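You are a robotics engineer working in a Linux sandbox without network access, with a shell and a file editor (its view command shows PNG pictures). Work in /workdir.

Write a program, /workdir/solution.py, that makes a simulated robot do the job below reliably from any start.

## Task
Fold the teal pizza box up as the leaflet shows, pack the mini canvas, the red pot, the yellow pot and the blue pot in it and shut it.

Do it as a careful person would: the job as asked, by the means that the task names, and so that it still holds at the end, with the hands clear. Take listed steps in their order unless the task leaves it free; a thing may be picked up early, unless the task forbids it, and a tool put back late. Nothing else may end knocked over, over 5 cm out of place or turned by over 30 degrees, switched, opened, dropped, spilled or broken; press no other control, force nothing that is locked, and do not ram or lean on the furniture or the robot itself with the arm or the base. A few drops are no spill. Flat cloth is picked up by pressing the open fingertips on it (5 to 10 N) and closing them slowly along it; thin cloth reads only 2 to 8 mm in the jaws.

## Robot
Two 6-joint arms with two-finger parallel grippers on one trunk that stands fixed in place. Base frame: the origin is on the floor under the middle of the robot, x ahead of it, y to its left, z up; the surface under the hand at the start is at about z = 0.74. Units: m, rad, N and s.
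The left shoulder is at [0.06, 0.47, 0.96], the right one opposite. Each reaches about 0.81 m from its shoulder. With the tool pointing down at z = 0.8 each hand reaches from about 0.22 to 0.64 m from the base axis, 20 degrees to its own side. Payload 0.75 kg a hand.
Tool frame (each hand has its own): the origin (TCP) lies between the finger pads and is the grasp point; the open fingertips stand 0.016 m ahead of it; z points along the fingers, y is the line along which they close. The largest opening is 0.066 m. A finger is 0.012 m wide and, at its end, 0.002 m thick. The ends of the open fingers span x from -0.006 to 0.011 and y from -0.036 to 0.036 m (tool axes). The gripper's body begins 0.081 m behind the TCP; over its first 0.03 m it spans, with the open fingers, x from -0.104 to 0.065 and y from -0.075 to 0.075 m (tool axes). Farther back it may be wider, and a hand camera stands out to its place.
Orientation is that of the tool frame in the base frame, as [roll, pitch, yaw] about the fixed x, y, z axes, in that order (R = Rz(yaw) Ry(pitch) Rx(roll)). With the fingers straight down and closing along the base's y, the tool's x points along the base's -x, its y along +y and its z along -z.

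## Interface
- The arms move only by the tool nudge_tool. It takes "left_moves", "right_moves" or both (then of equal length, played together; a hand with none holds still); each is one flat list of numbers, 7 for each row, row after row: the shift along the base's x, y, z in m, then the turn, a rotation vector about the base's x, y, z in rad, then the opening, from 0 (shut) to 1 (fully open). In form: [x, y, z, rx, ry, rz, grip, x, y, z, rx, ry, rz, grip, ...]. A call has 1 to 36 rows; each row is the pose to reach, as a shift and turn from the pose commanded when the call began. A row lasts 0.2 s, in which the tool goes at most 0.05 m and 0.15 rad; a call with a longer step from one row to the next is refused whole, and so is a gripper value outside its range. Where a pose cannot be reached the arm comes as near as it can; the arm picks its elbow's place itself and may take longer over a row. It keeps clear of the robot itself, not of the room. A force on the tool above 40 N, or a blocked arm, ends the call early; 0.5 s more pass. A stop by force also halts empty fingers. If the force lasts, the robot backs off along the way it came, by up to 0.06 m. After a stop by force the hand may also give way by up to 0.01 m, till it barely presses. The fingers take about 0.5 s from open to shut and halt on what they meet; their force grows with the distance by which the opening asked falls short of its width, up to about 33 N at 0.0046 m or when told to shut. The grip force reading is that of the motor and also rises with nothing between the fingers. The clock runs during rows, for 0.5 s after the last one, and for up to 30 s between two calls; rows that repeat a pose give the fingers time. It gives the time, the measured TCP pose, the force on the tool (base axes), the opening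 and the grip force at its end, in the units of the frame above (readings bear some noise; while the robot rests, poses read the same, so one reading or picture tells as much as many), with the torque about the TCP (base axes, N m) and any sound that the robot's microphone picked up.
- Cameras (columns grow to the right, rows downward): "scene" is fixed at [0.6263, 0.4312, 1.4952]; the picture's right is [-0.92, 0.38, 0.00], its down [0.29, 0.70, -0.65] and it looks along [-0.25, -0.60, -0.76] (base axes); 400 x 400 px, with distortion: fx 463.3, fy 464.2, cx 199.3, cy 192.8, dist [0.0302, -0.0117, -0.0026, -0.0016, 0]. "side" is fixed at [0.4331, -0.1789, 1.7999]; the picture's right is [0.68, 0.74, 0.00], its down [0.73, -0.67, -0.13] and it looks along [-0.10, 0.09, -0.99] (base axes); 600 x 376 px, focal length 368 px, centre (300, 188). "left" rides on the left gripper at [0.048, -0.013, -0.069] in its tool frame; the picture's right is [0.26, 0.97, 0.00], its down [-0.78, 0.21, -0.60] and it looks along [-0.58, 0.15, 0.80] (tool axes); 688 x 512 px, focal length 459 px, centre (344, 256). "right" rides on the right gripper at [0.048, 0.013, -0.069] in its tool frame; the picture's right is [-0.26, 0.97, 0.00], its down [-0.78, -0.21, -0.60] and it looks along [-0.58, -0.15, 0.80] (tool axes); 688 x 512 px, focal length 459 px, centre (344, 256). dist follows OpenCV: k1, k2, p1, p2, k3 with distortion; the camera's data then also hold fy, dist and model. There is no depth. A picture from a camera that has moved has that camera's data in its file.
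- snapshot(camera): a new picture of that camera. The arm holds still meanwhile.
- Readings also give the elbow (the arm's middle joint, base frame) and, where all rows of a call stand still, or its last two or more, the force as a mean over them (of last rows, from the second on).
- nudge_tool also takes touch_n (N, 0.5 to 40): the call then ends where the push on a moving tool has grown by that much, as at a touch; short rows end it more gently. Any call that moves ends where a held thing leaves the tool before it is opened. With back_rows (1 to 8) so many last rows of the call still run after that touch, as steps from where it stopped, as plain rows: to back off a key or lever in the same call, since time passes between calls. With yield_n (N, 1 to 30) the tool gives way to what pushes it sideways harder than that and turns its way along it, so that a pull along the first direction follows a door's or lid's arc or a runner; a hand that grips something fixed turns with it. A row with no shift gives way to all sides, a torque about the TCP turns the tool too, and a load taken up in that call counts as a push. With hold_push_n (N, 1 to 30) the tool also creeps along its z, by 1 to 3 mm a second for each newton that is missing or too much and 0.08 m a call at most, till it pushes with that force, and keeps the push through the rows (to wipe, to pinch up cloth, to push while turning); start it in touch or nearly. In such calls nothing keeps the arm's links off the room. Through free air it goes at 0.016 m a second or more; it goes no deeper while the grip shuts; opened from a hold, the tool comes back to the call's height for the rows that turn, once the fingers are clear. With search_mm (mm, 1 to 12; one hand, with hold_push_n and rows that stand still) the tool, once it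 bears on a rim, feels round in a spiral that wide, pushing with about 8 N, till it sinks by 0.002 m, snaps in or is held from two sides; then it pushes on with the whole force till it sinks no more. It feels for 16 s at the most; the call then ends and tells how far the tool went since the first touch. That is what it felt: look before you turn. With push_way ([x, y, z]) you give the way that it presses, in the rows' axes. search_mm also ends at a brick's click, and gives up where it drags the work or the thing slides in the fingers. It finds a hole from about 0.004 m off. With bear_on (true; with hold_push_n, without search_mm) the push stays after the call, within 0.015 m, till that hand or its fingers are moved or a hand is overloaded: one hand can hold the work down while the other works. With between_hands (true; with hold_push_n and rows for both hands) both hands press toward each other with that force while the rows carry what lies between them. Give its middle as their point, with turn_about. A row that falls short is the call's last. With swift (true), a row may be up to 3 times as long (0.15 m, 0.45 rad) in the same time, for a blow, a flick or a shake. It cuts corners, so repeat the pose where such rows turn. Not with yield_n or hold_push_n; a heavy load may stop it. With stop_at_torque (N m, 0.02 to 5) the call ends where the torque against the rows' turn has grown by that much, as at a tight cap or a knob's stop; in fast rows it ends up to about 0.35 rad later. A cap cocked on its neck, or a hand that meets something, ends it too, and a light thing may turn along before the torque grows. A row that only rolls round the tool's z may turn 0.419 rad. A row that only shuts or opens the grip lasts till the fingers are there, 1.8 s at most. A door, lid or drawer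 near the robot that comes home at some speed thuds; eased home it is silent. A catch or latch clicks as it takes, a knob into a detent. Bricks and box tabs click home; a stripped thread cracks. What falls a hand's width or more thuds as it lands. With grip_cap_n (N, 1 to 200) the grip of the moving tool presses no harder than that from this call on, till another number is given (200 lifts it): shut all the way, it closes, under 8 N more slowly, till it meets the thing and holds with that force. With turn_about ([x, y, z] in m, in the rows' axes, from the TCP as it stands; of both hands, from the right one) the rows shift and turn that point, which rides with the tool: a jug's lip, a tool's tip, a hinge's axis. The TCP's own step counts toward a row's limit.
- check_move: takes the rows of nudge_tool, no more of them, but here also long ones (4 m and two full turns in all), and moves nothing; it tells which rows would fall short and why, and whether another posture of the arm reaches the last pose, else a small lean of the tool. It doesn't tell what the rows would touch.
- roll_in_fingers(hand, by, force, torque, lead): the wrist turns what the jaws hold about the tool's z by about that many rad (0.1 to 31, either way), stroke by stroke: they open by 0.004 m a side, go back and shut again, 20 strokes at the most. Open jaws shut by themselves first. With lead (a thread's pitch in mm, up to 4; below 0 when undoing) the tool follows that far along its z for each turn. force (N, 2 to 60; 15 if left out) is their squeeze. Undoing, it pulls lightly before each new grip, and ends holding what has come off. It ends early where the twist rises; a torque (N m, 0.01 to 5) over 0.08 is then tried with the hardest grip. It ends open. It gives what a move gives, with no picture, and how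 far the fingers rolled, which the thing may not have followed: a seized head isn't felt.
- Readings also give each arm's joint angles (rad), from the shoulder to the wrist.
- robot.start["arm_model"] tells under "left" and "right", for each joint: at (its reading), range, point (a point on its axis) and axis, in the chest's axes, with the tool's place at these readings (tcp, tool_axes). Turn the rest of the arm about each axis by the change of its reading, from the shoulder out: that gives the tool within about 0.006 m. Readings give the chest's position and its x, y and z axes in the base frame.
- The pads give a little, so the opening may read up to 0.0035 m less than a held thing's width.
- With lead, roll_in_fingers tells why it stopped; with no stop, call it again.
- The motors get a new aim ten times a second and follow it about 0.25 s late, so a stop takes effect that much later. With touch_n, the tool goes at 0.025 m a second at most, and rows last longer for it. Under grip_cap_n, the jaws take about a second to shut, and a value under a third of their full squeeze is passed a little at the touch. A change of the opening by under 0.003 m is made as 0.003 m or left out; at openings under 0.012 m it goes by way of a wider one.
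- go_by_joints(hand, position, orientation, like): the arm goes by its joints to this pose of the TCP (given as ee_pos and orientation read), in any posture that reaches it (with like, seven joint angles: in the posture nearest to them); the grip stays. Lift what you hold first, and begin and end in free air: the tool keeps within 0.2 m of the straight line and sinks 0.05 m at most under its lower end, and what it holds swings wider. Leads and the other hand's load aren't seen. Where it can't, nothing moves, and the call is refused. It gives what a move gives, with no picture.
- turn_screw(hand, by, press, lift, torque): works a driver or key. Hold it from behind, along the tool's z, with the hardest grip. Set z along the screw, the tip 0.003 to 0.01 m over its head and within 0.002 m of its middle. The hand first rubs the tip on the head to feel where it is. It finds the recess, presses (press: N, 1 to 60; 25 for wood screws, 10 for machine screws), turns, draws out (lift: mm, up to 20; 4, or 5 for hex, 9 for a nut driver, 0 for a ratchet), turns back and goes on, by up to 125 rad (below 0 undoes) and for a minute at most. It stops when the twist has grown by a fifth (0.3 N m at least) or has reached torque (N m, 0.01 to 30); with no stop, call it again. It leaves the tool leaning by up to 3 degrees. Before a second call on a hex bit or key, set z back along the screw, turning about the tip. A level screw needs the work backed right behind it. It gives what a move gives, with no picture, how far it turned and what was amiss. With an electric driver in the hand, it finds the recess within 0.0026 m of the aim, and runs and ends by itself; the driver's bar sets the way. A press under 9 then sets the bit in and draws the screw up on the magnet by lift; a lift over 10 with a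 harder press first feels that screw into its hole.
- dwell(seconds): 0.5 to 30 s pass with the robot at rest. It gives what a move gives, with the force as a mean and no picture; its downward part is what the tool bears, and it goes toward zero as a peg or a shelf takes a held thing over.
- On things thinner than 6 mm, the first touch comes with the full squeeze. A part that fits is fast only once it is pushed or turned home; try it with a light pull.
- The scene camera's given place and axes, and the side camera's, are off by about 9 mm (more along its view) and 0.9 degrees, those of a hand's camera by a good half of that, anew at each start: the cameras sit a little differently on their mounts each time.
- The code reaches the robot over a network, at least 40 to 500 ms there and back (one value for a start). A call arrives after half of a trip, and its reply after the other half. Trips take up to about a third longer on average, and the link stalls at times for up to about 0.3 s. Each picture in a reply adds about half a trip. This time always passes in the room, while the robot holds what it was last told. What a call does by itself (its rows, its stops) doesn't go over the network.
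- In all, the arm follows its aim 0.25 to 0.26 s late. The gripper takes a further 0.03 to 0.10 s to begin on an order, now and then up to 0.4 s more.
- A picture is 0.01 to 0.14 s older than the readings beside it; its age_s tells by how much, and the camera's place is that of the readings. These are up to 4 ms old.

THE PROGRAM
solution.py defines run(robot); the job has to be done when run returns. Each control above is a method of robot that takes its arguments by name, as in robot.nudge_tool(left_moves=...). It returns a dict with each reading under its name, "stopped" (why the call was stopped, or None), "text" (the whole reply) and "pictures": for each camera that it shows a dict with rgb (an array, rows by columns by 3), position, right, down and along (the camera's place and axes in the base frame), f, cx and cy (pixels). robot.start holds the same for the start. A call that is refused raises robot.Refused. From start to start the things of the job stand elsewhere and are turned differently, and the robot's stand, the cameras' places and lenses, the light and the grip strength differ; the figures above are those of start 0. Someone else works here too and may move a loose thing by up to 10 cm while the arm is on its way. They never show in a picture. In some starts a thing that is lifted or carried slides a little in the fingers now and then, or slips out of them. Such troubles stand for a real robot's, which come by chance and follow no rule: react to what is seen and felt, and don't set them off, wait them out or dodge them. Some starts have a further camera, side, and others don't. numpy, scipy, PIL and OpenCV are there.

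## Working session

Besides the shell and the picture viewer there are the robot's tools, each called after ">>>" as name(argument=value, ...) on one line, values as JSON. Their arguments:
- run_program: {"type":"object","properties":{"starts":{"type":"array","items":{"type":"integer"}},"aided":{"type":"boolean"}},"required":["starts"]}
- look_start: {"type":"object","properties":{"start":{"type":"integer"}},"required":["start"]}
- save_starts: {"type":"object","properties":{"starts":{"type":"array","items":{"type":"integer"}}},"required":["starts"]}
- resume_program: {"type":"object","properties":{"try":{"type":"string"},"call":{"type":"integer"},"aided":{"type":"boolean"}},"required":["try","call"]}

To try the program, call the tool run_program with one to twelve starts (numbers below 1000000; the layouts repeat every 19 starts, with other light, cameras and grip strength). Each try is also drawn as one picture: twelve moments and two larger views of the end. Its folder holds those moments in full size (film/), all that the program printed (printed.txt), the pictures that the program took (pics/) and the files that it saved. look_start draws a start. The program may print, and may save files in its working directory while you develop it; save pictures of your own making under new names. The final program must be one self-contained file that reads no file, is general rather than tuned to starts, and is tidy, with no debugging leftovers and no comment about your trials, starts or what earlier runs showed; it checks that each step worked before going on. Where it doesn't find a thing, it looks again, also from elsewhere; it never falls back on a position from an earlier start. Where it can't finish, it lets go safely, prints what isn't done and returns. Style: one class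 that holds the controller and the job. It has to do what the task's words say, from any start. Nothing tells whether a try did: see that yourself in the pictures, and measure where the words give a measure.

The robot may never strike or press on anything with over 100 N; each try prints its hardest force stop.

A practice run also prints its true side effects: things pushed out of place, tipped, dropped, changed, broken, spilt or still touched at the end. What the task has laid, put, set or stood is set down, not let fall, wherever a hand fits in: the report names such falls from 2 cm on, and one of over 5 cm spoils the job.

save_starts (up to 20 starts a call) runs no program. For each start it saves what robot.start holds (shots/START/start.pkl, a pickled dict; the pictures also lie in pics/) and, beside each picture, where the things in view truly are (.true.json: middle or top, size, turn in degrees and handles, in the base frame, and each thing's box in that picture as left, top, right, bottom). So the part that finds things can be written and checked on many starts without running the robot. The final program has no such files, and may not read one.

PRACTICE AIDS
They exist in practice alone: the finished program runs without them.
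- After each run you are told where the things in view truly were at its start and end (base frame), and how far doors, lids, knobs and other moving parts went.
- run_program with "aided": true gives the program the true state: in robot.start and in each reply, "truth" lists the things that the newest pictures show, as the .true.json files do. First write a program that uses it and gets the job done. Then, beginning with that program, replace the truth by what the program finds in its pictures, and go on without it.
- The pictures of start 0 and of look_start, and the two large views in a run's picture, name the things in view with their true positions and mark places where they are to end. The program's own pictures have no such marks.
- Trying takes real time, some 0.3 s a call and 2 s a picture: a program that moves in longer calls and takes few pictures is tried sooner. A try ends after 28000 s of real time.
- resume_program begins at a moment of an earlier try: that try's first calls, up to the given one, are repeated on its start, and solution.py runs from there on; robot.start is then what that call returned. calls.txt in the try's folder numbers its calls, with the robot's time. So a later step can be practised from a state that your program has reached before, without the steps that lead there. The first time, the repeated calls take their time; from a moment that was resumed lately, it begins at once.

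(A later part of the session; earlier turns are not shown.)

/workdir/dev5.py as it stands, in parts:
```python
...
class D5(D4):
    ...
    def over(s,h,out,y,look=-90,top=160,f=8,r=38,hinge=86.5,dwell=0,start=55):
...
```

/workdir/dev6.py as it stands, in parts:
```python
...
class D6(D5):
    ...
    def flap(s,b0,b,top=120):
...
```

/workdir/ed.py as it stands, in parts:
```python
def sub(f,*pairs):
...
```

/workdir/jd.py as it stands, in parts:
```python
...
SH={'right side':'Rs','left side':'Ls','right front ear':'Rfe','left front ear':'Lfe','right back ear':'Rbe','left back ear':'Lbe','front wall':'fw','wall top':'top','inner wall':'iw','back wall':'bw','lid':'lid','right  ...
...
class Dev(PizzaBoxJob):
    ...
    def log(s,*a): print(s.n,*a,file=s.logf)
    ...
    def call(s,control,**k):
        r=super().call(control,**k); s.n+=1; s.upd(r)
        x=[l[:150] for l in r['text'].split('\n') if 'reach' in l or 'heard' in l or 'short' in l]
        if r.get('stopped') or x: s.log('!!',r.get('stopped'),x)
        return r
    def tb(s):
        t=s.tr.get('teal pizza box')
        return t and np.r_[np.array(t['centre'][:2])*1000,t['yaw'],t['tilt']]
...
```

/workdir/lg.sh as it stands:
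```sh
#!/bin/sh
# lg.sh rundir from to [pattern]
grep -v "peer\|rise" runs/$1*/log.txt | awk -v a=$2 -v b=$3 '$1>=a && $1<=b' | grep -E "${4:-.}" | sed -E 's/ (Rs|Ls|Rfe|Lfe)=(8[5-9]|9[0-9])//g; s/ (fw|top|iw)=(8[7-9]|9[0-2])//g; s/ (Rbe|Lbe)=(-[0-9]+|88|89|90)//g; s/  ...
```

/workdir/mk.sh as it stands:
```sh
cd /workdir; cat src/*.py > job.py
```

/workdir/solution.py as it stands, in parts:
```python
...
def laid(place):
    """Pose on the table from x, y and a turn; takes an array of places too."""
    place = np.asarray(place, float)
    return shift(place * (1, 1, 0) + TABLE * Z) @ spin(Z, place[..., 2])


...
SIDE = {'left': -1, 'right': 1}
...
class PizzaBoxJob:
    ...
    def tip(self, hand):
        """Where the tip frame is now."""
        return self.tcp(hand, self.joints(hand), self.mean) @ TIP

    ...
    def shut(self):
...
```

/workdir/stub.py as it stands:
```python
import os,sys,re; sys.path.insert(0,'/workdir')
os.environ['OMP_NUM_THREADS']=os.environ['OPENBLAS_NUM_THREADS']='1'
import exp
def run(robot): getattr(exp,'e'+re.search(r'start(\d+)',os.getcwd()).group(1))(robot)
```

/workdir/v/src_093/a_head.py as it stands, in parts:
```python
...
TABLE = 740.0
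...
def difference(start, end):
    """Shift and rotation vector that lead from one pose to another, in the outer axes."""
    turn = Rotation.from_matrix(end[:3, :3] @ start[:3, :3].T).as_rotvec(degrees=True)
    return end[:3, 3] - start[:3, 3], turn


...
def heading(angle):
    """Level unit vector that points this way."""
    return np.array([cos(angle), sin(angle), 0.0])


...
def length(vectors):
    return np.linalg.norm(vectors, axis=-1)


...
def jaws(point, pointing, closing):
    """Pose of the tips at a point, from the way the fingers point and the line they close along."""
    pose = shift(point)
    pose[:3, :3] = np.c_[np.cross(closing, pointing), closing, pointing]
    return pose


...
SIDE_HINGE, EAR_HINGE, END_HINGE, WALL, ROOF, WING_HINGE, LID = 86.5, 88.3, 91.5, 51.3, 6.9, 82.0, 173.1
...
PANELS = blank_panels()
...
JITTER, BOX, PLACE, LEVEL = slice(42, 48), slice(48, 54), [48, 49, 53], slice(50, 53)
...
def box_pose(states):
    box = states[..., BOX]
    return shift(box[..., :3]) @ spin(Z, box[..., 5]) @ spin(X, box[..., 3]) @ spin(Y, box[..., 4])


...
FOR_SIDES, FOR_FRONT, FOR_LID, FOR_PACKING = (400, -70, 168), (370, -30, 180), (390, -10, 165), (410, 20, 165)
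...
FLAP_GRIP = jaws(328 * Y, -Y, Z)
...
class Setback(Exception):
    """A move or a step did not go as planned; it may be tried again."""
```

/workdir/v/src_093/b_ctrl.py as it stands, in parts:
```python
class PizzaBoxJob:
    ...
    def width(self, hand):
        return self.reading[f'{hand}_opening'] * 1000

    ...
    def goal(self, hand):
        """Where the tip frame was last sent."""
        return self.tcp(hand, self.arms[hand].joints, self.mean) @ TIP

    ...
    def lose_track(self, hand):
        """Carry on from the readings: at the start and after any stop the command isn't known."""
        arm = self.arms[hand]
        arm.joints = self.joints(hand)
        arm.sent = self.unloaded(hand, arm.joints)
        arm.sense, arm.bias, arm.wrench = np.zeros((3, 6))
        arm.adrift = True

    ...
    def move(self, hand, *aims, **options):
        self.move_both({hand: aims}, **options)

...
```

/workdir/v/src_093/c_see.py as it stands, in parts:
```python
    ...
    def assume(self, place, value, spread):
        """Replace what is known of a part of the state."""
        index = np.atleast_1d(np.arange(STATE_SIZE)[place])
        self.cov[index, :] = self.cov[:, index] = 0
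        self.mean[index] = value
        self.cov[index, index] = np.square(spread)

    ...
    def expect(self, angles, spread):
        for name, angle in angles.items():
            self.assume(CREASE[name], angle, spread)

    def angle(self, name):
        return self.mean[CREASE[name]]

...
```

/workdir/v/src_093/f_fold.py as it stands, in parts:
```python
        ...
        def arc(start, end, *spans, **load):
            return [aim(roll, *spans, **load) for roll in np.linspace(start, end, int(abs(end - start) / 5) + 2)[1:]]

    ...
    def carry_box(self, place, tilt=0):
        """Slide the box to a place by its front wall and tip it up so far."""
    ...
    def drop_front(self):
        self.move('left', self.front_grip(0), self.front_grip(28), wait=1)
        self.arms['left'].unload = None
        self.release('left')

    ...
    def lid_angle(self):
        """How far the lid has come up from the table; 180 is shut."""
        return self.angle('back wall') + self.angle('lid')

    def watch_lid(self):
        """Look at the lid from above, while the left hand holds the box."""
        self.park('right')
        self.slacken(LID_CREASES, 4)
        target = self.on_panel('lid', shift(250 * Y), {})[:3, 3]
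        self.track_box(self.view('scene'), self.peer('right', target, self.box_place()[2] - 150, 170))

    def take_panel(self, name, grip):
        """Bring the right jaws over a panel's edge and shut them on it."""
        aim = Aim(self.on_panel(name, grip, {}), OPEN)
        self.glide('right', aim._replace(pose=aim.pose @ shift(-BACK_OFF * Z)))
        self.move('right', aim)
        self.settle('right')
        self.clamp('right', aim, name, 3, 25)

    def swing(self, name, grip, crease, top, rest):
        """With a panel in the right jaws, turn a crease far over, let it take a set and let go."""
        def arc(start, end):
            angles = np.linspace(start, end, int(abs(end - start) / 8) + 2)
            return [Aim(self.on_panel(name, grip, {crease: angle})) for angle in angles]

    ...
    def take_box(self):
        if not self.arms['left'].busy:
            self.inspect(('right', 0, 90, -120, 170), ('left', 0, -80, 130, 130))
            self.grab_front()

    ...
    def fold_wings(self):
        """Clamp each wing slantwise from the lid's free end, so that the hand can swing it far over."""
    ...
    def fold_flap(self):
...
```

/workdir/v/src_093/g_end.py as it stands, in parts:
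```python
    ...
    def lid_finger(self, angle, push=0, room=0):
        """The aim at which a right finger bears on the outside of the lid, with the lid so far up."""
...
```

View /workdir/v/a.png

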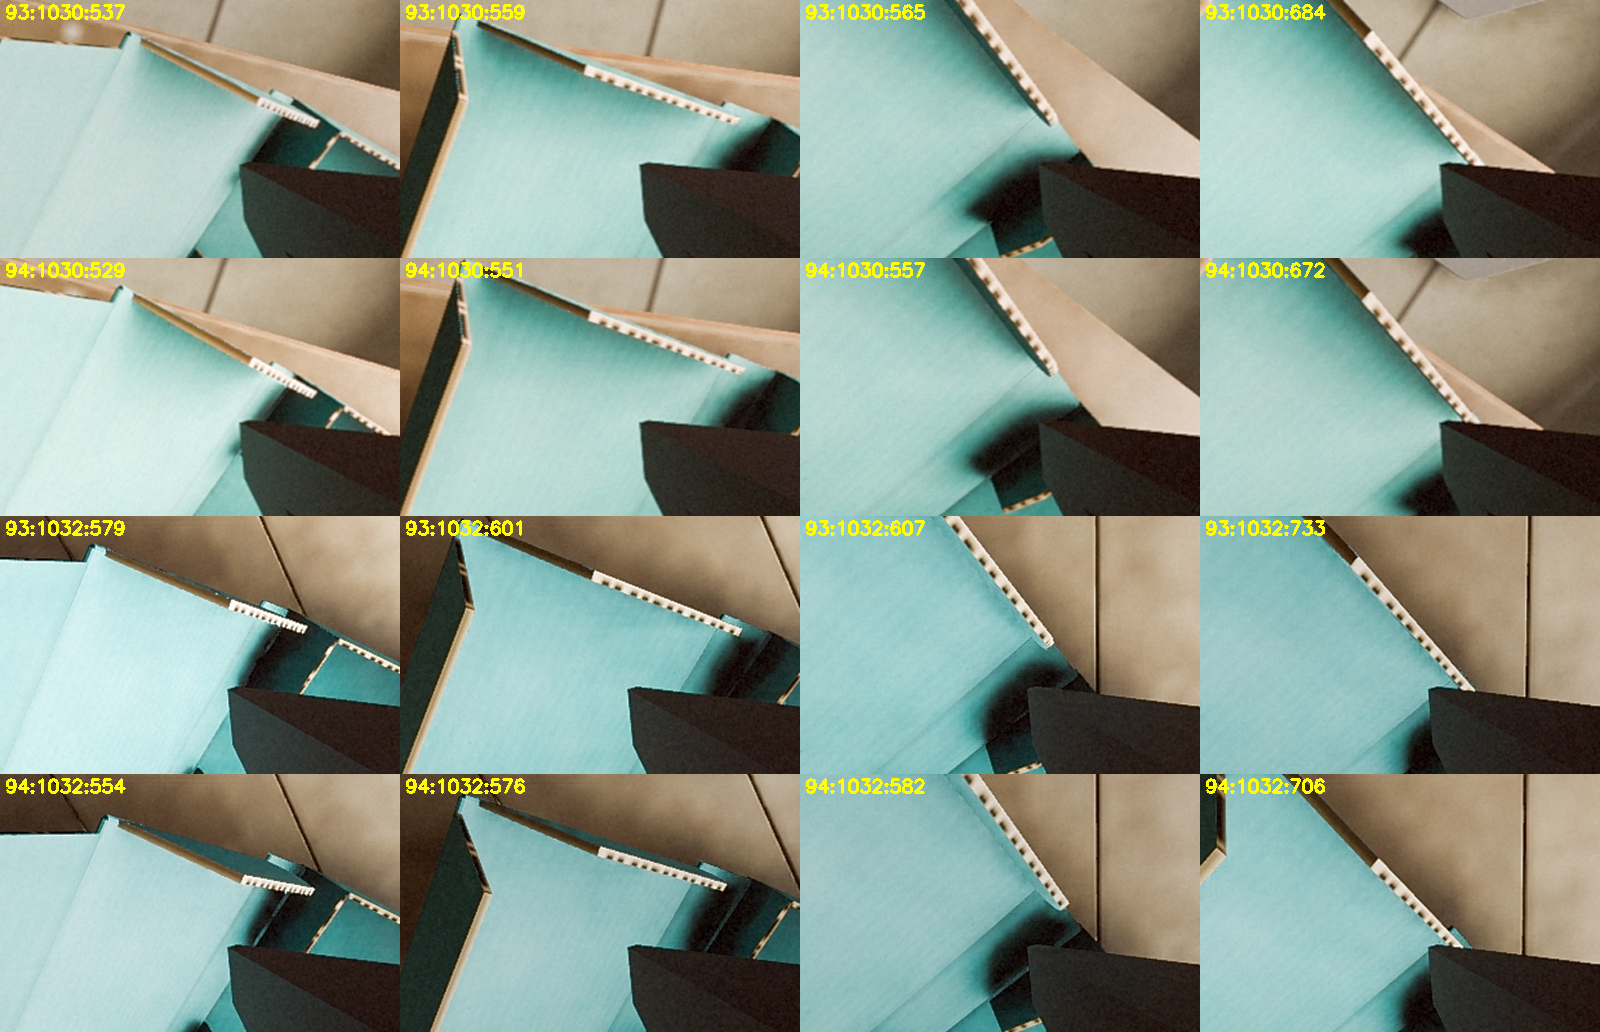

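```bash
cd /workdir && cat > exp.py <<'E'
from jd import *
cv2.setNumThreads(1)
def state(st,step):
    return 94,st,int([l for l in open(f'/workdir/runs/094_start{st}/log.txt') if f' STEP {step} ' in l][0].split()[0])
def show(s):
    print(s.tb().round(1),' '.join(f"{v}={s.tr[k]['now']:.1f}" for k,v in SH.items() if k in s.fresh))
def peek(robot,st):
    s=Dev(robot,state(st,15))
    for c in('scene','right','left'): s.call('snapshot',camera=c); show(s)
    s.frame=laid(s.tb()[:3]); I=np.linalg.inv(s.frame)
    print(*(f"{h[0]}{(I@s.tip(h))[:3,3].round()} {s.reading[h+'_wrist_force']}" for h in SIDE))
def e1030(robot): peek(robot,1030)
def e1032(robot): peek(robot,1032)
E
cp stub.py solution.py
```

```text
(no output)
```

>>> resume_program(try="093_start1030", call=633, aided=true)

```text
start 1030: the program ran to its end; ended at 1180 s after 3 calls; force stops 0; side effects: none; picture: runs/095_start1030/film.png
truly, at the start (base frame, m): teal pizza box middle [0.495, -0.113, 0.741], turned 179.0 degrees; mini canvas middle [0.603, 0.3, 0.749], turned -88.0 degrees; teal pizza box inside top [0.495, -0.115, 0.743], turned 179.0 degrees; red pot middle [0.546, 0.208, 0.75], turned 152.0 degrees; yellow pot middle [0.446, 0.249, 0.75], turned 116.0 degrees; blue pot middle [0.395, 0.387, 0.75], turned 5.0 degrees; teal pizza box right side middle [0.383, -0.111, 0.741], turned to 0.0 degrees (shut 90.0, open 0.0); teal pizza box right front ear middle [0.386, 0.006, 0.741], turned to -0.0 degrees (shut 90.0, open 0.0); teal pizza box right back ear middle [0.381, -0.228, 0.741], turned to 0.0 degrees (shut 90.0, open 0.0); teal pizza box front wall middle [0.498, 0.004, 0.741], turned to -0.0 degrees (shut 90.0, open 0.0); teal pizza box back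 wall middle [0.493, -0.231, 0.741], turned to -0.0 degrees (shut 90.0, open 0.0); teal pizza box wall top middle [0.498, 0.033, 0.741], turned to -0.0 degrees (shut 90.0, open 0.0); teal pizza box inner wall middle [0.499, 0.061, 0.741], turned to 0.0 degrees (shut 90.0, open 0.0); teal pizza box right lid wing middle [0.389, -0.344, 0.741], turned to 0.0 degrees (shut 90.0, open 0.0); teal pizza box left side middle [0.608, -0.116, 0.741], turned to 0.0 degrees (shut 90.0, open 0.0); teal pizza box left front ear middle [0.61, 0.002, 0.741], turned to -0.0 degrees (shut 90.0, open 0.0)
truly, at the end (base frame, m): teal pizza box middle [0.393, -0.006, 0.741], turned 165.0 degrees; mini canvas middle [0.357, -0.028, 0.752], turned 166.0 degrees; teal pizza box inside top [0.393, -0.008, 0.743], turned 165.0 degrees; red pot middle [0.42, -0.047, 0.753], turned 91.0 degrees; yellow pot middle [0.433, 0.02, 0.753], turned 41.0 degrees; blue pot middle [0.369, 0.044, 0.753], turned -86.0 degrees; teal pizza box lid flap middle [0.324, -0.272, 0.886], turned to 68.2 degrees (shut 90.0, open 0.0); teal pizza box wall top middle [0.415, 0.079, 0.793], turned to 86.6 degrees (shut 90.0, open 0.0); teal pizza box right lid wing middle [0.262, -0.177, 0.836], turned to 85.9 degrees (shut 90.0, open 0.0); teal pizza box right front ear middle [0.36, 0.093, 0.766], turned to 89.6 degrees (shut 90.0, open 0.0); teal pizza box front wall middle [0.416, 0.082, 0.767], turned to 89.4 degrees (shut 90.0, open 0.0); teal pizza box inner wall middle [0.414, 0.076, 0.768], turned to 92.6 degrees (shut 90.0, open 0.0); teal pizza box lid middle [0.341, -0.206, 0.818], turned to -1.1 degrees (shut 90.0, open 0.0); teal pizza box left front ear middle [0.471, 0.065, 0.767], turned to 89.6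 degrees (shut 90.0, open 0.0); teal pizza box right side middle [0.31, 0.015, 0.767], turned to 91.3 degrees (shut 90.0, open 0.0); teal pizza box left lid wing middle [0.424, -0.219, 0.836], turned to 86.2 degrees (shut 90.0, open 0.0)
truly, parts that move: teal pizza box right side turns from 90 (shut) to 0 (open) degrees: 0 at the start, 0 to 155.9 on the way, 91.3 at the end; teal pizza box right front ear turns from 90 (shut) to 0 (open) degrees: -0 at the start, -55.9 to 149.8 on the way, 89.6 at the end; teal pizza box right back ear turns from 90 (shut) to 0 (open) degrees: 0 at the start, -56.3 to 150.3 on the way, 88.8 at the end; teal pizza box front wall turns from 90 (shut) to 0 (open) degrees: -0 at the start, -0 to 90.6 on the way, 89.4 at the end; teal pizza box back wall turns from 90 (shut) to 0 (open) degrees: -0 at the start, -0.6 to 36.1 on the way, 34.2 at the end; teal pizza box wall top turns from 90 (shut) to 0 (open) degrees: -0 at the start, -0.5 to 98.3 on the way, 86.6 at the end; teal pizza box inner wall turns from 90 (shut) to 0 (open) degrees: 0 at the start, 0 to 109.3 on the way, 92.6 at the end; teal pizza box right lid wing turns from 90 (shut) to 0 (open) degrees: 0 at the start, 0 to 145.4 on the way, 85.9 at the end
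[393.  -6. 165.   0.] Rs=91.3 Rfe=89.6 Lfe=89.6 fw=89.4 top=86.6 iw=92.6 lid=-1.1 Rw=85.9 Lw=86.2 flap=68.2
[393.  -6. 165.   0.] Rs=91.3 Rfe=89.6 Lfe=89.6 fw=89.4 top=86.6 iw=92.6 lid=-1.1 Rw=85.9 Lw=86.2 flap=68.2
[393.  -6. 165.   0.] Rs=91.3 Rfe=89.6 Lfe=89.6 fw=89.4 top=86.6 iw=92.6 lid=-1.1 Rw=85.9 Lw=86.2 flap=68.2
l[  48. -112.  159.] [9.6, -9.2, -0.4] r[ 53. 246. 219.] [4.9, 5.9, 0.1]
```

```bash
cd /workdir && cat solution.py
for f in runs/0{86,87,89,91,94}_*/log.txt; do echo ${f:5:13} $(grep -E "STEP (8|11|15) " $f | grep -oE "(Rs|Ls)=[0-9]+" | tr '\n' ' ') $(grep -E "bring_lid_over" $f | head -2 | grep -oE "(Rs|Ls|Rw|Lw)=[0-9]+" | tr '\n' ' '); done
```

```text
import os,sys,re; sys.path.insert(0,'/workdir')
os.environ['OMP_NUM_THREADS']=os.environ['OPENBLAS_NUM_THREADS']='1'
import exp
def run(robot): getattr(exp,'e'+re.search(r'start(\d+)',os.getcwd()).group(1))(robot)
086_start142/ Rs=90 Ls=90 Rs=90 Ls=90 Rs=90 Rs=90 Ls=90 Rw=87 Rs=90 Ls=90 Rw=87
086_start143/ Rs=89 Ls=89 Rs=89 Ls=89
086_start144/ Rs=89 Ls=90 Rs=89 Ls=90 Rs=89 Rs=89 Ls=90 Rw=87 Lw=87 Rs=89 Ls=90 Rw=87 Lw=87
086_start148/ Rs=89 Ls=89 Rs=89 Ls=89 Rs=89 Rs=89 Ls=89 Rw=87 Rs=89 Ls=89 Lw=87
086_start149/
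086_start150/ Rs=89 Ls=90 Rs=89 Ls=90 Rs=89 Rs=89 Ls=90 Rw=87 Rs=90 Ls=90 Lw=88
086_start151/ Rs=89 Ls=89 Rs=89 Ls=89 Rs=89 Rs=89 Ls=89 Rw=86 Rs=89 Ls=89 Lw=87
086_start152/ Rs=89 Ls=90 Rs=89 Ls=89 Rs=89 Rs=89 Ls=89 Rw=86 Rs=89 Ls=89 Lw=87
086_start155/ Rs=90 Ls=90 Rs=90 Ls=90 Rs=90 Rs=90 Ls=90 Rw=87 Rs=90 Ls=90 Lw=87
086_start156/ Rs=89 Ls=90 Rs=89 Ls=90 Rs=89 Rs=89 Ls=90 Rw=87 Rs=89 Ls=90 Lw=87
086_start164/ Rs=89 Ls=89 Rs=89 Ls=89 Rs=89 Rs=89 Ls=89 Rw=86 Rs=89 Ls=89 Lw=87
086_start166/ Rs=91 Ls=89 Rs=91 Ls=89 Rs=91 Rs=91 Ls=89 Rw=87 Rs=91 Ls=89 Lw=87
087_start150/ Rs=89 Ls=89 Rs=89 Ls=89 Rs=89 Rs=89 Ls=89 Rw=86 Rs=89 Ls=89 Lw=87
087_start167/ Rs=89 Ls=89 Rs=89 Ls=89 Rs=89 Rs=89 Ls=89 Rw=86 Rs=89 Ls=89 Lw=87
087_start168/ Rs=89 Ls=90 Rs=89 Ls=90 Rs=89 Ls=90 Rs=89 Ls=90 Rw=86 Rs=89 Ls=90 Lw=87
087_start169/ Rs=90 Ls=89 Rs=90 Ls=89 Rs=90 Rs=90 Ls=89 Rw=86 Rs=90 Ls=89 Lw=87
087_start170/ Rs=90 Ls=90 Rs=90 Ls=90 Rs=90 Rs=90 Ls=90 Rw=87 Rs=90 Ls=90 Lw=87
087_start171/ Rs=89 Ls=89 Rs=89 Ls=89 Rs=89 Rs=89 Ls=89 Rs=89 Ls=89 Lw=86
087_start172/
087_start173/ Rs=90 Ls=90 Rs=90 Ls=90 Rs=89 Rs=89 Ls=90 Rw=86 Rs=89 Ls=90 Lw=87
087_start174/ Rs=89 Ls=89 Rs=89 Ls=89 Rs=89 Rs=89 Ls=89 Rw=86 Rs=89 Ls=89 Lw=86
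087_start175/ Rs=90 Ls=90 Rs=90 Ls=89 Rs=90 Rs=90 Ls=89 Rw=86 Rs=90 Ls=89 Lw=85
087_start176/ Rs=89 Ls=89 Rs=89 Ls=89 Rs=89 Rs=89 Ls=89 Rw=87 Rs=89 Ls=89 Lw=87
087_start177/ Rs=90 Ls=90 Rs=90 Ls=89 Rs=90 Rs=90 Ls=89 Rw=85 Rs=90 Ls=89 Lw=87
089_start1000 Rs=89 Ls=89 Rs=89 Ls=89 Rs=89 Rs=89 Ls=89 Rs=89 Ls=89 Lw=88
089_start178/ Rs=89 Ls=90 Rs=89 Ls=89 Rs=89 Rs=89 Ls=89 Rw=88 Rs=89 Ls=89 Lw=86
089_start179/ Rs=90 Ls=90 Rs=90 Ls=90 Rs=90 Rs=90 Ls=90 Rw=85 Rs=90 Ls=90 Lw=86
089_start180/ Rs=90 Ls=89 Rs=90 Ls=89 Rs=90 Rs=90 Ls=89 Rw=87 Rs=90 Ls=89 Lw=86
089_start181/ Rs=89 Ls=89 Rs=89 Ls=89 Rs=89 Rs=89 Ls=89 Rw=86 Rs=89 Ls=89 Lw=86
089_start182/ Rs=90 Ls=89 Rs=89 Ls=89 Rs=89 Rs=89 Ls=89 Rw=87 Rs=89 Ls=89 Lw=87
089_start183/ Rs=90 Ls=89 Rs=90 Ls=89 Rs=90 Ls=89 Rs=90 Ls=89 Rw=87 Rs=90 Ls=89 Lw=87
089_start184/ Rs=90 Ls=89 Rs=90 Ls=89 Rs=90 Rs=90 Ls=89 Rw=87 Rs=90 Ls=89 Lw=87
089_start185/ Rs=89 Ls=90 Rs=89 Ls=89 Rs=89 Rs=89 Ls=89 Rw=87 Rs=89 Ls=89 Lw=87
089_start186/ Rs=89 Ls=89 Rs=89 Ls=89 Rs=89 Rs=89 Ls=89 Rs=89 Ls=89 Lw=87
089_start187/ Rs=89 Ls=90 Rs=89 Ls=90 Rs=89 Rs=89 Ls=90 Rw=87 Rs=89 Ls=90 Lw=87
089_start188/ Rs=89 Ls=89 Rs=89 Ls=89 Rs=89 Rs=89 Ls=89 Rw=86 Rs=89 Ls=89 Lw=87
091_start1020 Rs=89 Ls=89 Rs=89 Ls=89 Rs=89 Rs=89 Ls=89 Rs=89 Ls=89 Lw=87
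094_start1030 Rs=90 Ls=90 Rs=90 Ls=90 Rs=90 Rs=90 Ls=90 Rw=86 Rs=90 Ls=90 Lw=86
094_start1032 Rs=89 Ls=90 Rs=89 Ls=89 Rs=89 Rs=89 Ls=89 Rs=89 Ls=89 Lw=87
```

>>> resume_program(try="093_start1030", call=641, aided=true)

```text
start 1030: the program ran to its end; ended at 1203 s after 3 calls; force stops 0; side effects: kit box lid is still touched; kit box roll is still touched; picture: runs/096_start1030/film.png
truly, at the start (base frame, m): teal pizza box middle [0.495, -0.113, 0.741], turned 179.0 degrees; mini canvas middle [0.603, 0.3, 0.749], turned -88.0 degrees; teal pizza box inside top [0.495, -0.115, 0.743], turned 179.0 degrees; red pot middle [0.546, 0.208, 0.75], turned 152.0 degrees; yellow pot middle [0.446, 0.249, 0.75], turned 116.0 degrees; blue pot middle [0.395, 0.387, 0.75], turned 5.0 degrees; teal pizza box right side middle [0.383, -0.111, 0.741], turned to 0.0 degrees (shut 90.0, open 0.0); teal pizza box right front ear middle [0.386, 0.006, 0.741], turned to -0.0 degrees (shut 90.0, open 0.0); teal pizza box right back ear middle [0.381, -0.228, 0.741], turned to 0.0 degrees (shut 90.0, open 0.0); teal pizza box front wall middle [0.498, 0.004, 0.741], turned to -0.0 degrees (shut 90.0, open 0.0); teal pizza box back wall middle [0.493, -0.231, 0.741], turned to -0.0 degrees (shut 90.0, open 0.0); teal pizza box wall top middle [0.498, 0.033, 0.741], turned to -0.0 degrees (shut 90.0, open 0.0); teal pizza box inner wall middle [0.499, 0.061, 0.741], turned to 0.0 degrees (shut 90.0, open 0.0); teal pizza box right lid wing middle [0.389, -0.344, 0.741], turned to 0.0 degrees (shut 90.0, open 0.0); teal pizza box left side middle [0.608, -0.116, 0.741], turned to 0.0 degrees (shut 90.0, open 0.0); teal pizza box left front ear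 middle [0.61, 0.002, 0.741], turned to -0.0 degrees (shut 90.0, open 0.0)
truly, at the end (base frame, m): teal pizza box middle [0.407, 0.004, 0.741], turned 167.0 degrees; mini canvas middle [0.372, -0.019, 0.752], turned 167.0 degrees; teal pizza box inside top [0.406, 0.002, 0.743], turned 167.0 degrees; red pot middle [0.435, -0.036, 0.753], turned 93.0 degrees; yellow pot middle [0.445, 0.032, 0.753], turned 43.0 degrees; blue pot middle [0.381, 0.053, 0.753], turned -84.0 degrees; teal pizza box wall top middle [0.426, 0.089, 0.792], turned to 90.7 degrees (shut 90.0, open 0.0); teal pizza box lid middle [0.399, -0.029, 0.858], turned to 40.0 degrees (shut 90.0, open 0.0); teal pizza box inner wall middle [0.425, 0.086, 0.767], turned to 88.4 degrees (shut 90.0, open 0.0); teal pizza box front wall middle [0.427, 0.093, 0.767], turned to 90.6 degrees (shut 90.0, open 0.0); teal pizza box left lid wing middle [0.484, -0.031, 0.847], turned to 86.2 degrees (shut 90.0, open 0.0); teal pizza box right lid wing middle [0.32, 0.007, 0.847], turned to 82.6 degrees (shut 90.0, open 0.0); teal pizza box lid flap middle [0.416, 0.046, 0.916], turned to 67.9 degrees (shut 90.0, open 0.0); teal pizza box back wall middle [0.386, -0.085, 0.767], turned to 91.1 degrees (shut 90.0, open 0.0); teal pizza box left side middle [0.491, -0.015, 0.767], turned to 89.4 degrees (shut 90.0, open 0.0); teal pizza box left back ear middle [0.446, -0.088, 0.767], turned to 105.3 degrees (shut 90.0, open 0.0)
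truly, parts that move: teal pizza box right side turns from 90 (shut) to 0 (open) degrees: 0 at the start, 0 to 91.3 on the way, 91.3 at the end; teal pizza box right front ear turns from 90 (shut) to 0 (open) degrees: -0 at the start, -0 to 90.9 on the way, 90.9 at the end; teal pizza box right back ear turns from 90 (shut) to 0 (open) degrees: 0 at the start, 0 to 88.8 on the way, 88.8 at the end; teal pizza box front wall turns from 90 (shut) to 0 (open) degrees: -0 at the start, -0 to 90.6 on the way, 90.6 at the end; teal pizza box back wall turns from 90 (shut) to 0 (open) degrees: -0 at the start, -0 to 91.1 on the way, 91.1 at the end; teal pizza box wall top turns from 90 (shut) to 0 (open) degrees: -0 at the start, -0 to 90.7 on the way, 90.7 at the end; teal pizza box inner wall turns from 90 (shut) to 0 (open) degrees: 0 at the start, 0 to 92.6 on the way, 88.4 at the end; teal pizza box right lid wing turns from 90 (shut) to 0 (open) degrees: 0 at the start, 0 to 85.9 on the way, 82.6 at the end
[406.   4. 167.   0.] Rfe=90.9 Lfe=90.2 fw=90.6 top=90.7 iw=88.4 bw=90.8 lid=40.2 Rw=84.2 Lw=86.2 flap=67.9
[407.   4. 167.   0.] Ls=89.4 Rfe=90.9 fw=90.6 top=90.7 iw=88.4 bw=90.9 lid=40.1 Rw=83.7 Lw=86.2 flap=67.9
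[407.   4. 167.   0.] Ls=89.4 Lbe=103.8 fw=90.6 top=90.7 iw=88.4 bw=91.1 lid=40.0 Rw=83.0 Lw=86.2 flap=67.9
l[  4. -71.  51.] [-0.6, 9.1, 16.8] r[  2.  41. 116.] [-15.0, -26.8, 20.9]
```

```bash
cd /workdir
for f in on_panel clamp grab_front lead_box carry_box drop_front tipped inspect track_box peer park; do awk -v f="    def $f(" 'index($0,f)==1{p=1;print;next} p&&/^    (def|#)/{exit} p' job.py; done; cat ed.py
```

```text
    def on_panel(self, name, grip, angles):
        """Where a pose on a panel of the flat blank gets to, with some creases at other angles."""
        state = self.mean.copy()
        for crease, angle in angles.items():
            state[CREASE[crease]] = angle
        return panel_poses(state)[list(PANELS).index(name)] @ grip

    def clamp(self, hand, aim, name, thickness, force):
        """Shut the jaws on a panel and make sure that it is between them."""
        self.move(hand, aim._replace(opening=0), wait=4, grip_cap_n=force)
        if not 0.9 < self.width(hand) < thickness + 3:
            raise Setback(f'the {name} is not in the jaws')

    def grab_front(self, x=0):
        self.front_x = x
        self.glide('left', self.front_grip(40, lift=75))
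        self.move('left', self.front_grip(40))
        self.settle('left')
        self.clamp('left', self.front_grip(0), 'front wall', 9, 22)
        self.arms['left'].busy = True
        self.carry_box(self.box_place())

    def lead_box(self, level, tilt):
        """Take it that the left hand brings the box to a level pose, tipped up over its front edge."""
        frame = level @ about(FRONT_EDGE, X, tilt)
        pose = frame @ np.linalg.inv(self.frame) @ box_pose(self.mean)
        self.frame = frame
        self.mean[BOX] = *pose[:3, 3], np.degrees(np.arcsin(pose[2, 1])), 0, bearing(pose[:3, 0]) % 360
        self.assume(LEVEL, self.mean[LEVEL] if tilt else (TABLE, 0, 0), (4, 2.5, 1) if tilt else (0.3, 0.1, 0.1))
        self.arms['left'].unload = Aim(level @ np.linalg.inv(frame) @ self.front_grip(0).pose)
        return self.front_grip(0, 8)

    def carry_box(self, place, tilt=0):
        """Slide the box to a place by its front wall and tip it up so far."""
        tipped = self.tipped()
        start = self.frame @ about(FRONT_EDGE, X, -tipped)
        aims = [self.lead_box(between(start, laid(place), part), tipped + part * (tilt - tipped))
                for part in (0.25, 0.5, 0.75, 1)]
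        self.move('left', *(Aim(aim.pose) for aim in aims), aims[-1], step=12, turn=4)
        self.disturb(4, 1.5 + length(difference(start, laid(place))[0]) / 25)
        if self.width('left') < 5:
            raise Setback('the front wall has slipped from the jaws')

    def drop_front(self):
        self.move('left', self.front_grip(0), self.front_grip(28), wait=1)
        self.arms['left'].unload = None
        self.release('left')

    def tipped(self):
        """How far the left hand has tipped the box up."""
        return np.degrees(np.arcsin(self.frame[2, 1]))

    def inspect(self, *sights):
        """Look at the box from these sights (hand, x, y, look, height) and work in its frame."""
        views = [self.peer(hand, self.in_room(x, y, 20), self.box_place()[2] + look, height)
                 for hand, x, y, look, height in sights]
        self.track_box(*views)
        self.frame = box_pose(self.mean)
        return views

    def track_box(self, *views):
        """Update the state from these pictures; search round about if the box has moved far.

        Crease angles that are suspected besides the expected ones are tried too.
        """
        guesses = [partial(self.expect, angles, 7) for angles in [{}] + self.suspicions]
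        if self.choose(guesses, views, 25):
            self.suspicions = []
            return
        sights = [(hand, look) for hand, look in (('right', 30), ('left', -50)) if not self.arms[hand].busy]
        for hand, _ in sights:
            self.park(hand)
        scene = self.view('scene')
        views = [self.peer(hand, self.in_room(0, 0), look, 220) for hand, look in sights]
        if not (self.choose(guesses, views, 50 * len(views)) or self.choose_place(
                self.search_box([scene, *views], self.box_place(), (120, 120, 48)), views)):
            raise Setback('the box is not to be seen')
        self.suspicions = []

    def peer(self, hand, target, look, height, lean=0, roll=0):
        """Take a picture of a point over the open fingers, from as near this pose as is safe."""
        target = np.asarray(target, float)
        point = target + height * (Z - heading(look) * np.tan(np.radians(SIGHT + lean)))
        for _ in range(30):
            pose = shift(point) @ spin(heading(look), roll) @ tool(look, lean, look + 180)
            if inside(AIRSPACE, point) and self.reaches(hand, pose):
                break
            point = point + 0.05 * (REST[hand] - point) * (1, 1, 0)
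            sight = target - point
            if length(sight[:2]) > 30:
                look = bearing(sight)
            lean = np.clip(np.degrees(np.arctan2(length(sight[:2]), height)) - SIGHT, -20, 30)
        self.make_room(hand, point)
        self.glide(hand, Aim(pose, OPEN))
        self.move(hand, Aim(pose))
        return self.view(hand)

    def park(self, hand):
        """Take a hand up and aside, where it is out of the other's way."""
        box, place = self.box_points(), REST[hand].copy()
        place[2] = box[length((box - place)[:, :2]) < 170, 2].max(initial=place[2] - 70) + 70
        if length(self.goal(hand)[:3, 3] - place) > 20:
            self.rise(hand, 90)
            self.glide(hand, Aim(shift(place) @ tool(20 * SIDE[hand])))

def sub(f,*pairs):
    f='/workdir/src/'+f+'.py' if '.' not in f else f
    s=open(f).read()
    for a,b in pairs:
        if isinstance(a,tuple):
            i=s.index(a[0]); a=s[i:s.index(a[1],i) if a[1] else None]
        assert s.count(a)==1,(f,a,s.count(a)); s=s.replace(a,b)
    open(f,'w').write(s)
```

```bash
cd /workdir && W=200 ./lg.sh 094_start1030 446 476 | sed -E 's/ (Rfe|Lfe|top|iw)=[0-9]+//g; s/ l\[[^]]*\] e\[[^]]*\] o[0-9.]+\/[0-9]+//'; W=200 ./lg.sh 094_start1030 618 640 | sed -E 's/ (Rfe|Lfe|top|iw)=[0-9]+//g'; grep -n "def finger_outline" -A14 job.py; grep -n "def within_hand" -A16 job.py; grep -h "bring_lid_over" runs/0{87,89,91,94}_*/log.txt | grep -E "r\[ *-?[0-9]+ +(1|2|3)[0-9] +(9|10|11)[0-9]\]" | grep -oE "r\[[^]]*\] e\[[^]]*\]|lid=[0-9]+" | paste - - | tr -s ' ' | tr '\n' ';'
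```

```text
446 v 52 scene 0 e(-9,-4,0.7,t0) top+8 iw-9
446 v 52 right 119 e(-6,-4,-0.1,t0) top+8 iw-9
446 STEP 9 raising the lid t=861 wall=1544 cpu=29 | 384,-10,164 e(-6,-4,-0.1,t0) top+8 iw-9
447 carry_box:1848 | 390,-2,165 t17
453 v 54 scene 0 e(-6,-5,-1.1,t2) top+8 iw-9
453 v 54 right 73 e(-4,-2,-0.2,t0) top+8 iw-9
455 take_panel:1886 r[117 243 96] e[0 1 0] o66.0/0 | 384,-4,165 t16
456 clamp:1461 r[117 241 95] e[1 -1 -2] o2.0/23 | 384,-4,165 t16 lid=-3
457 swing:1896 r[75 237 104] e[3 1 -2] o2.2/24 | 382,-4,164 t16 lid=-5 Rw=145 flap=-37
458 pause:swing | 382,-4,163 t16 lid=-5 Rw=146 flap=-36
459 swing:1899 r[92 231 116] e[1 1 -1] o2.0/23 | 384,-4,164 t16 lid=-4 Rw=92 flap=-19
460 swing:1900 r[91 230 116] e[0 1 0] o34.0/0 | 384,-4,164 t16 lid=-2 Rw=86 flap=-19
461 swing:1901 r[87 262 188] e[-1 -1 -1] o34.0/0 | 384,-4,164 t16 lid=-2 Rw=86 flap=-18
463 take_panel:1886 r[-97 244 99] e[-1 1 3] o66.0/0 | 384,-5,164 t16 lid=-2 flap=-18
465 clamp:1461 r[-95 241 92] e[0 -1 -4] o2.0/23 | 384,-5,164 t16 lid=-2 flap=-18
466 swing:1896 r[-54 239 102] e[-3 3 -4] o2.8/24 | 385,-6,166 t17 lid=-5 Lw=144 flap=-41
467 pause:swing | 386,-7,166 t16 lid=-5 Lw=145 flap=-40
468 swing:1899 r[-71 230 116] e[-1 0 0] o2.0/23 | 386,-7,166 t17 lid=-2 Lw=92 flap=-21
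469 swing:1900 r[-72 229 116] e[-2 0 0] o34.0/0 | 385,-7,166 t16 lid=-2 Lw=86 flap=-21
470 swing:1901 r[-68 263 188] e[-1 -1 -1] o34.0/0 | 385,-7,166 t16 lid=-2 Lw=86 flap=-21
476 v 56 scene 0 e(-4,1,-1.2,t0) top+8 iw-8
476 v 56 right 116 e(-4,1,-0.9,t0) top+8 iw-8 flap-10
476 STEP 10 folding the wings t=932 wall=1712 cpu=31 | 385,-7,166 t16 flap=-21 e(-4,1,-0.9,t0) top+8 iw-8 flap-10
619 v 86 right 139 e(-2,-3,0.1,t-0) top+8 iw-7 flap+4
619 v 86 left 65 e(-1,-3,0.1,t-0) top+8 iw-7 flap+4
623 bring_lid_over:2028 l[1 -74 53] e[1 -1 1] o0.0/18 | 392,-6,165 Rw=86 flap=68
625 bring_lid_over:2034 l[2 -73 52] e[2 0 0] o0.0/18 r[0 309 45] e[0 -1 0] o66.0/0 | 392,-6,165 Lw=86 flap=68
626 bring_lid_over:2035 l[2 -74 52] e[2 -1 0] o0.0/18 r[0 75 138] e[0 0 0] o37.8/0 | 392,-6,165 lid=20 Rw=86 Lw=86 flap=68
627 bring_lid_over:2036 l[2 -74 52] e[2 -1 0] o0.0/18 r[-2 21 99] e[-2 0 0] o0.0/18 | 392,-6,165 bw=90 lid=57 Rw=88 Lw=88 flap=68
628 bring_lid_over:2037 l[2 -122 75] e[2 0 -1] o0.0/18 | 392,-4,166 bw=90 lid=57 Rw=88 Lw=88 flap=68
629 tuck_flap:2047 l[3 -100 83] e[3 8 1] o0.0/18 r[-1 14 91] e[-1 0 1] o0.0/18 | 392,-4,166 bw=90 lid=63 Rw=88 Lw=88 flap=68
630 tuck_flap:2047 l[1 -91 80] e[1 0 0] o0.0/18 r[-1 15 90] e[-1 0 1] o0.0/18 | 392,-4,166 bw=90 lid=64 Rw=88 Lw=88 flap=76
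631 tuck_flap:2047 l[1 -62 60] e[1 3 2] o0.0/18 r[-1 13 88] e[-1 -1 0] o0.0/18 | 392,-4,166 bw=88 lid=68 Rw=88 Lw=88 flap=114
632 tuck_flap:2047 l[3 -70 55] e[3 0 -3] o0.0/18 r[0 7 77] e[0 -2 5] o0.0/18 | 392,-4,166 bw=90 lid=73 Rw=88 Lw=88 flap=118
633 tuck_flap:2047 l[2 -81 53] e[2 -1 -5] o0.0/18 r[-1 5 65] e[-1 -2 3] o0.0/18 | 392,-4,166 bw=90 lid=82 Rw=88 Lw=88 flap=112
634 tuck_flap:2053 l[0 -140 90] e[0 0 0] o0.0/18 | 392,-4,166 bw=89 lid=86 Rw=88 Lw=88 flap=92
635 shut:2073 r[0 10 50] e[0 3 -4] o0.0/18 | 391,-5,166 bw=88 lid=94 Rw=88 Lw=88
636 pause:shut | 391,-5,166 bw=88 lid=94 Rw=88 Lw=88
637 shut:2075 r[2 6 112] e[2 0 -3] o0.0/18 | 391,-5,166 bw=88 lid=94 Lw=88 flap=86
220:def finger_outline(opening, side):
221-    """Corners of one finger's outline in the tip frame."""
222-    return (FINGER + Y * opening / 2) * (1, side, 1)
223-
224-
225-# ------------------------------------------------------------------------------- the blank
226-
227-# A panel turns about the line through `hinge`, lifting the edge that lies `outward` of it.
228-Panel = namedtuple('Panel', 'parent hinge outward outline')
229-HALF_CARD = 1.4
230-SIDE_HINGE, EAR_HINGE, END_HINGE, WALL, ROOF, WING_HINGE, LID = 86.5, 88.3, 91.5, 51.3, 6.9, 82.0, 173.1
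231-
232-
233-def blank_panels():
234-    """The panels of the flat blank in the box frame, each after the one it hangs on."""
212:def within_hand(points, opening, margin):
213-    """Which of these points of the tip frame lie within a margin of the fingers or the gripper."""
214-    x, y, depth = np.moveaxis(points * (1, 1, -1), -1, 0)
215-    fingers = (depth > -margin) & (abs(x) < 6 + depth / 4 + margin) & (abs(y) < opening / 2 + 0.42 * depth + margin)
216-    body = (depth > 95 - margin) & (abs(x + 23) < 85 + margin) & (abs(y) < 75 + margin)
217-    return (fingers & (depth < 95) | body) & (depth < 260)
218-
219-
220-def finger_outline(opening, side):
221-    """Corners of one finger's outline in the tip frame."""
222-    return (FINGER + Y * opening / 2) * (1, side, 1)
223-
224-
225-# ------------------------------------------------------------------------------- the blank
226-
227-# A panel turns about the line through `hinge`, lifting the edge that lies `outward` of it.
228-Panel = namedtuple('Panel', 'parent hinge outward outline')
r[-1 21 99] e[-1 1 0]	lid=57;r[ 1 22 98] e[ 1 1 -1]	lid=57;r[ -1 21 101] e[-1 0 1]	lid=56;r[ -1 21 100] e[-1 1 1]	lid=57;r[ -1 22 100] e[-1 2 0]	lid=57;r[ 0 21 100] e[0 1 0]	lid=57;r[ 0 21 100] e[0 0 1]	lid=56;r[ 0 20 100] e[0 0 1]	lid=57;r[-1 21 99] e[-1 1 -1]	lid=56;r[ -1 20 100] e[-1 0 1]	lid=57;r[ -1 20 100] e[-1 0 0]	lid=57;r[ -1 20 100] e[-1 0 0]	lid=56;r[ -1 20 100] e[-1 0 0]	lid=57;r[ 0 21 99] e[0 1 0]	lid=56;r[ 0 20 99] e[ 0 -1 -1]	lid=58;r[ 0 20 99] e[ 0 -1 -1]	lid=58;r[-1 20 99] e[-1 0 -1]	lid=57;r[-1 21 99] e[-1 1 0]	lid=57;r[ -1 20 101] e[-1 -1 1]	lid=56;r[ -1 21 100] e[-1 0 1]	lid=57;r[ 0 20 98] e[ 0 0 -1]	lid=57;r[-2 20 99] e[-2 0 0]	lid=57;r[ 1 20 100] e[1 0 0]	lid=57;r[ -2 20 101] e[-2 -1 1]	lid=56;r[-2 21 99] e[-2 0 0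]	lid=57;r[ 0 20 99] e[ 0 -1 0]	lid=57;
```

```bash
cd /workdir && python - <<'E'
from ed import sub
sub('b_ctrl',("self.suspicions, self.last_eye, self.front_x = [], None, 0","self.suspicions, self.last_eye, self.front_x, self.wing_caught = [], None, 0, False"))
sub('f_fold',
("        self.move('right', *arc(top, rest + 8), turn=8)\n","        self.move('right', *arc(top, rest + 8 * np.sign(top)), turn=8)\n"),
(("    def fold_wings(self):","    def fold_flap(self):"),'''    def fold_wings(self):
        """Clamp each wing slantwise from the lid's free end, so that the hand can swing it far over.

        A wing has to stay square to the lid: one that leans out lands on the side's edge.
        """
        self.take_box()
        self.carry_box(FOR_LID, np.clip(53 - self.lid_angle(), 0, 30))
        self.watch_lid()
        wings = WINGS
        for _ in range(3):
            for name in wings:
                x = PANELS[name].outward[0]
                grip = jaws((x * (WING_HINGE + 28), 279, 0), -heading(90 - 32 * x), -x * Z)
                self.take_panel(name, grip)
                self.swing(name, grip, name, 157, 90)
                self.expect({'flap': -19}, 8)
            self.watch_lid()
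            wings = [name for name in WINGS if self.angle(name) < 82]
            if not wings:
                return
        raise Setback('a wing does not stay up')

'''),
("        raise Setback('the flap does not stay up')\n","""        raise Setback('the flap does not stay up')

    def refold_wings(self):
        \"\"\"Open the flap, which is in the hand's way, crease the wings anew and fold it again.\"\"\"
        self.watch_lid()
        if self.angle('flap') > 20:
            self.take_panel('flap', FLAP_GRIP)
            self.swing('flap', FLAP_GRIP, 'flap', -40, 0)
        self.fold_wings()
        self.fold_flap()
        self.wing_caught = False
"""))
sub('a_head',("LID_CREASES = 'back wall', 'lid', 'flap'\n","LID_CREASES = 'back wall', 'lid', 'flap'\n"),
("FLAP_GRIP = jaws(328 * Y, -Y, Z)\n","FLAP_GRIP = jaws(328 * Y, -Y, Z)\nWINGS = 'right wing', 'left wing'\n"))
sub('g_end',
("        self.move('right', self.lid_finger(130, 1), self.lid_finger(148, 2), step=12)\n",
"""        for angles in ((130, 139), (148,)):
            self.move('right', *(self.lid_finger(angle, 2) for angle in angles), step=12)
            if length(difference(self.tip('right'), self.goal('right'))[0]) > 7:
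                self.wing_caught = True
                raise Setback('a wing has caught on a side')
"""),
("            self.carry_box(FOR_LID)\n            self.drop_front()\n","            self.carry_box(FOR_LID)\n            if self.wing_caught:\n                self.refold_wings()\n            self.drop_front()\n"))
E
sh mk.sh; cat >> exp.py <<'E'
def again(robot,st):
    s=Dev(robot,state(st,15))
    for h in SIDE: s.lose_track(h); s.arms[h].opening=s.width(h)
    s.assume(BOX,(393,-6,TABLE,0,0,165),(4,4,.3,.1,.1,1.5)); s.frame=box_pose(s.mean)
    s.go(16,16,3)
def e1030(robot): again(robot,1030)
E
```

```text
(no output)
```

>>> resume_program(try="093_start1030", call=633, aided=true)

```text
start 1030: the program ran to its end; ended at 1513 s after 187 calls; force stops 0; side effects: none; picture: runs/097_start1030/film.png
truly, at the start (base frame, m): teal pizza box middle [0.495, -0.113, 0.741], turned 179.0 degrees; mini canvas middle [0.603, 0.3, 0.749], turned -88.0 degrees; teal pizza box inside top [0.495, -0.115, 0.743], turned 179.0 degrees; red pot middle [0.546, 0.208, 0.75], turned 152.0 degrees; yellow pot middle [0.446, 0.249, 0.75], turned 116.0 degrees; blue pot middle [0.395, 0.387, 0.75], turned 5.0 degrees; teal pizza box right side middle [0.383, -0.111, 0.741], turned to 0.0 degrees (shut 90.0, open 0.0); teal pizza box right front ear middle [0.386, 0.006, 0.741], turned to -0.0 degrees (shut 90.0, open 0.0); teal pizza box right back ear middle [0.381, -0.228, 0.741], turned to 0.0 degrees (shut 90.0, open 0.0); teal pizza box front wall middle [0.498, 0.004, 0.741], turned to -0.0 degrees (shut 90.0, open 0.0); teal pizza box back wall middle [0.493, -0.231, 0.741], turned to -0.0 degrees (shut 90.0, open 0.0); teal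 pizza box wall top middle [0.498, 0.033, 0.741], turned to -0.0 degrees (shut 90.0, open 0.0); teal pizza box inner wall middle [0.499, 0.061, 0.741], turned to 0.0 degrees (shut 90.0, open 0.0); teal pizza box right lid wing middle [0.389, -0.344, 0.741], turned to 0.0 degrees (shut 90.0, open 0.0); teal pizza box left side middle [0.608, -0.116, 0.741], turned to 0.0 degrees (shut 90.0, open 0.0); teal pizza box left front ear middle [0.61, 0.002, 0.741], turned to -0.0 degrees (shut 90.0, open 0.0)
truly, at the end (base frame, m): teal pizza box middle [0.394, -0.007, 0.741], turned 166.0 degrees; mini canvas middle [0.358, -0.031, 0.752], turned 166.0 degrees; teal pizza box inside top [0.393, -0.009, 0.743], turned 166.0 degrees; red pot middle [0.421, -0.05, 0.753], turned 91.0 degrees; yellow pot middle [0.433, 0.019, 0.753], turned 42.0 degrees; blue pot middle [0.369, 0.04, 0.753], turned -86.0 degrees; teal pizza box lid flap middle [0.332, -0.251, 0.926], turned to -7.2 degrees (shut 90.0, open 0.0); teal pizza box lid middle [0.349, -0.186, 0.843], turned to 12.4 degrees (shut 90.0, open 0.0); teal pizza box right lid wing middle [0.273, -0.152, 0.858], turned to 90.9 degrees (shut 90.0, open 0.0); teal pizza box left lid wing middle [0.431, -0.193, 0.858], turned to 90.9 degrees (shut 90.0, open 0.0); teal pizza box right front ear middle [0.36, 0.092, 0.767], turned to 89.6 degrees (shut 90.0, open 0.0); teal pizza box wall top middle [0.415, 0.078, 0.793], turned to 89.8 degrees (shut 90.0, open 0.0); teal pizza box back wall middle [0.366, -0.115, 0.758], turned to 39.8 degrees (shut 90.0, open 0.0); teal pizza box front wall middle [0.416, 0.082, 0.767], turned to 89.4 degrees (shut 90.0, open 0.0); teal pizza box inner wall middle [0.415, 0.075, 0.767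], turned to 89.4 degrees (shut 90.0, open 0.0); teal pizza box right back ear middle [0.316, -0.08, 0.767], turned to 88.4 degrees (shut 90.0, open 0.0)
truly, parts that move: teal pizza box right side turns from 90 (shut) to 0 (open) degrees: 0 at the start, 0 to 91.3 on the way, 90.6 at the end; teal pizza box right front ear turns from 90 (shut) to 0 (open) degrees: -0 at the start, -0 to 90.8 on the way, 89.6 at the end; teal pizza box right back ear turns from 90 (shut) to 0 (open) degrees: 0 at the start, 0 to 88.8 on the way, 88.4 at the end; teal pizza box front wall turns from 90 (shut) to 0 (open) degrees: -0 at the start, -0 to 90.5 on the way, 89.4 at the end; teal pizza box back wall turns from 90 (shut) to 0 (open) degrees: -0 at the start, -0 to 90.7 on the way, 39.8 at the end; teal pizza box wall top turns from 90 (shut) to 0 (open) degrees: -0 at the start, -0 to 92.8 on the way, 89.8 at the end; teal pizza box inner wall turns from 90 (shut) to 0 (open) degrees: 0 at the start, 0 to 93.4 on the way, 89.4 at the end; teal pizza box right lid wing turns from 90 (shut) to 0 (open) degrees: 0 at the start, 0 to 152 on the way, 90.9 at the end
FAILED 16 ['16:630:a wing has caught on a side', '16:707:the right hand does not reach [ 330. -225.  918.]', '16:776:the right hand does not reach [ 336. -227.  917.]'] | 394,-7,166 Rfe=90 Rbe=88 fw=89 top=90 iw=89 bw=40 lid=12 Rw=91 Lw=91 flap=-7
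```

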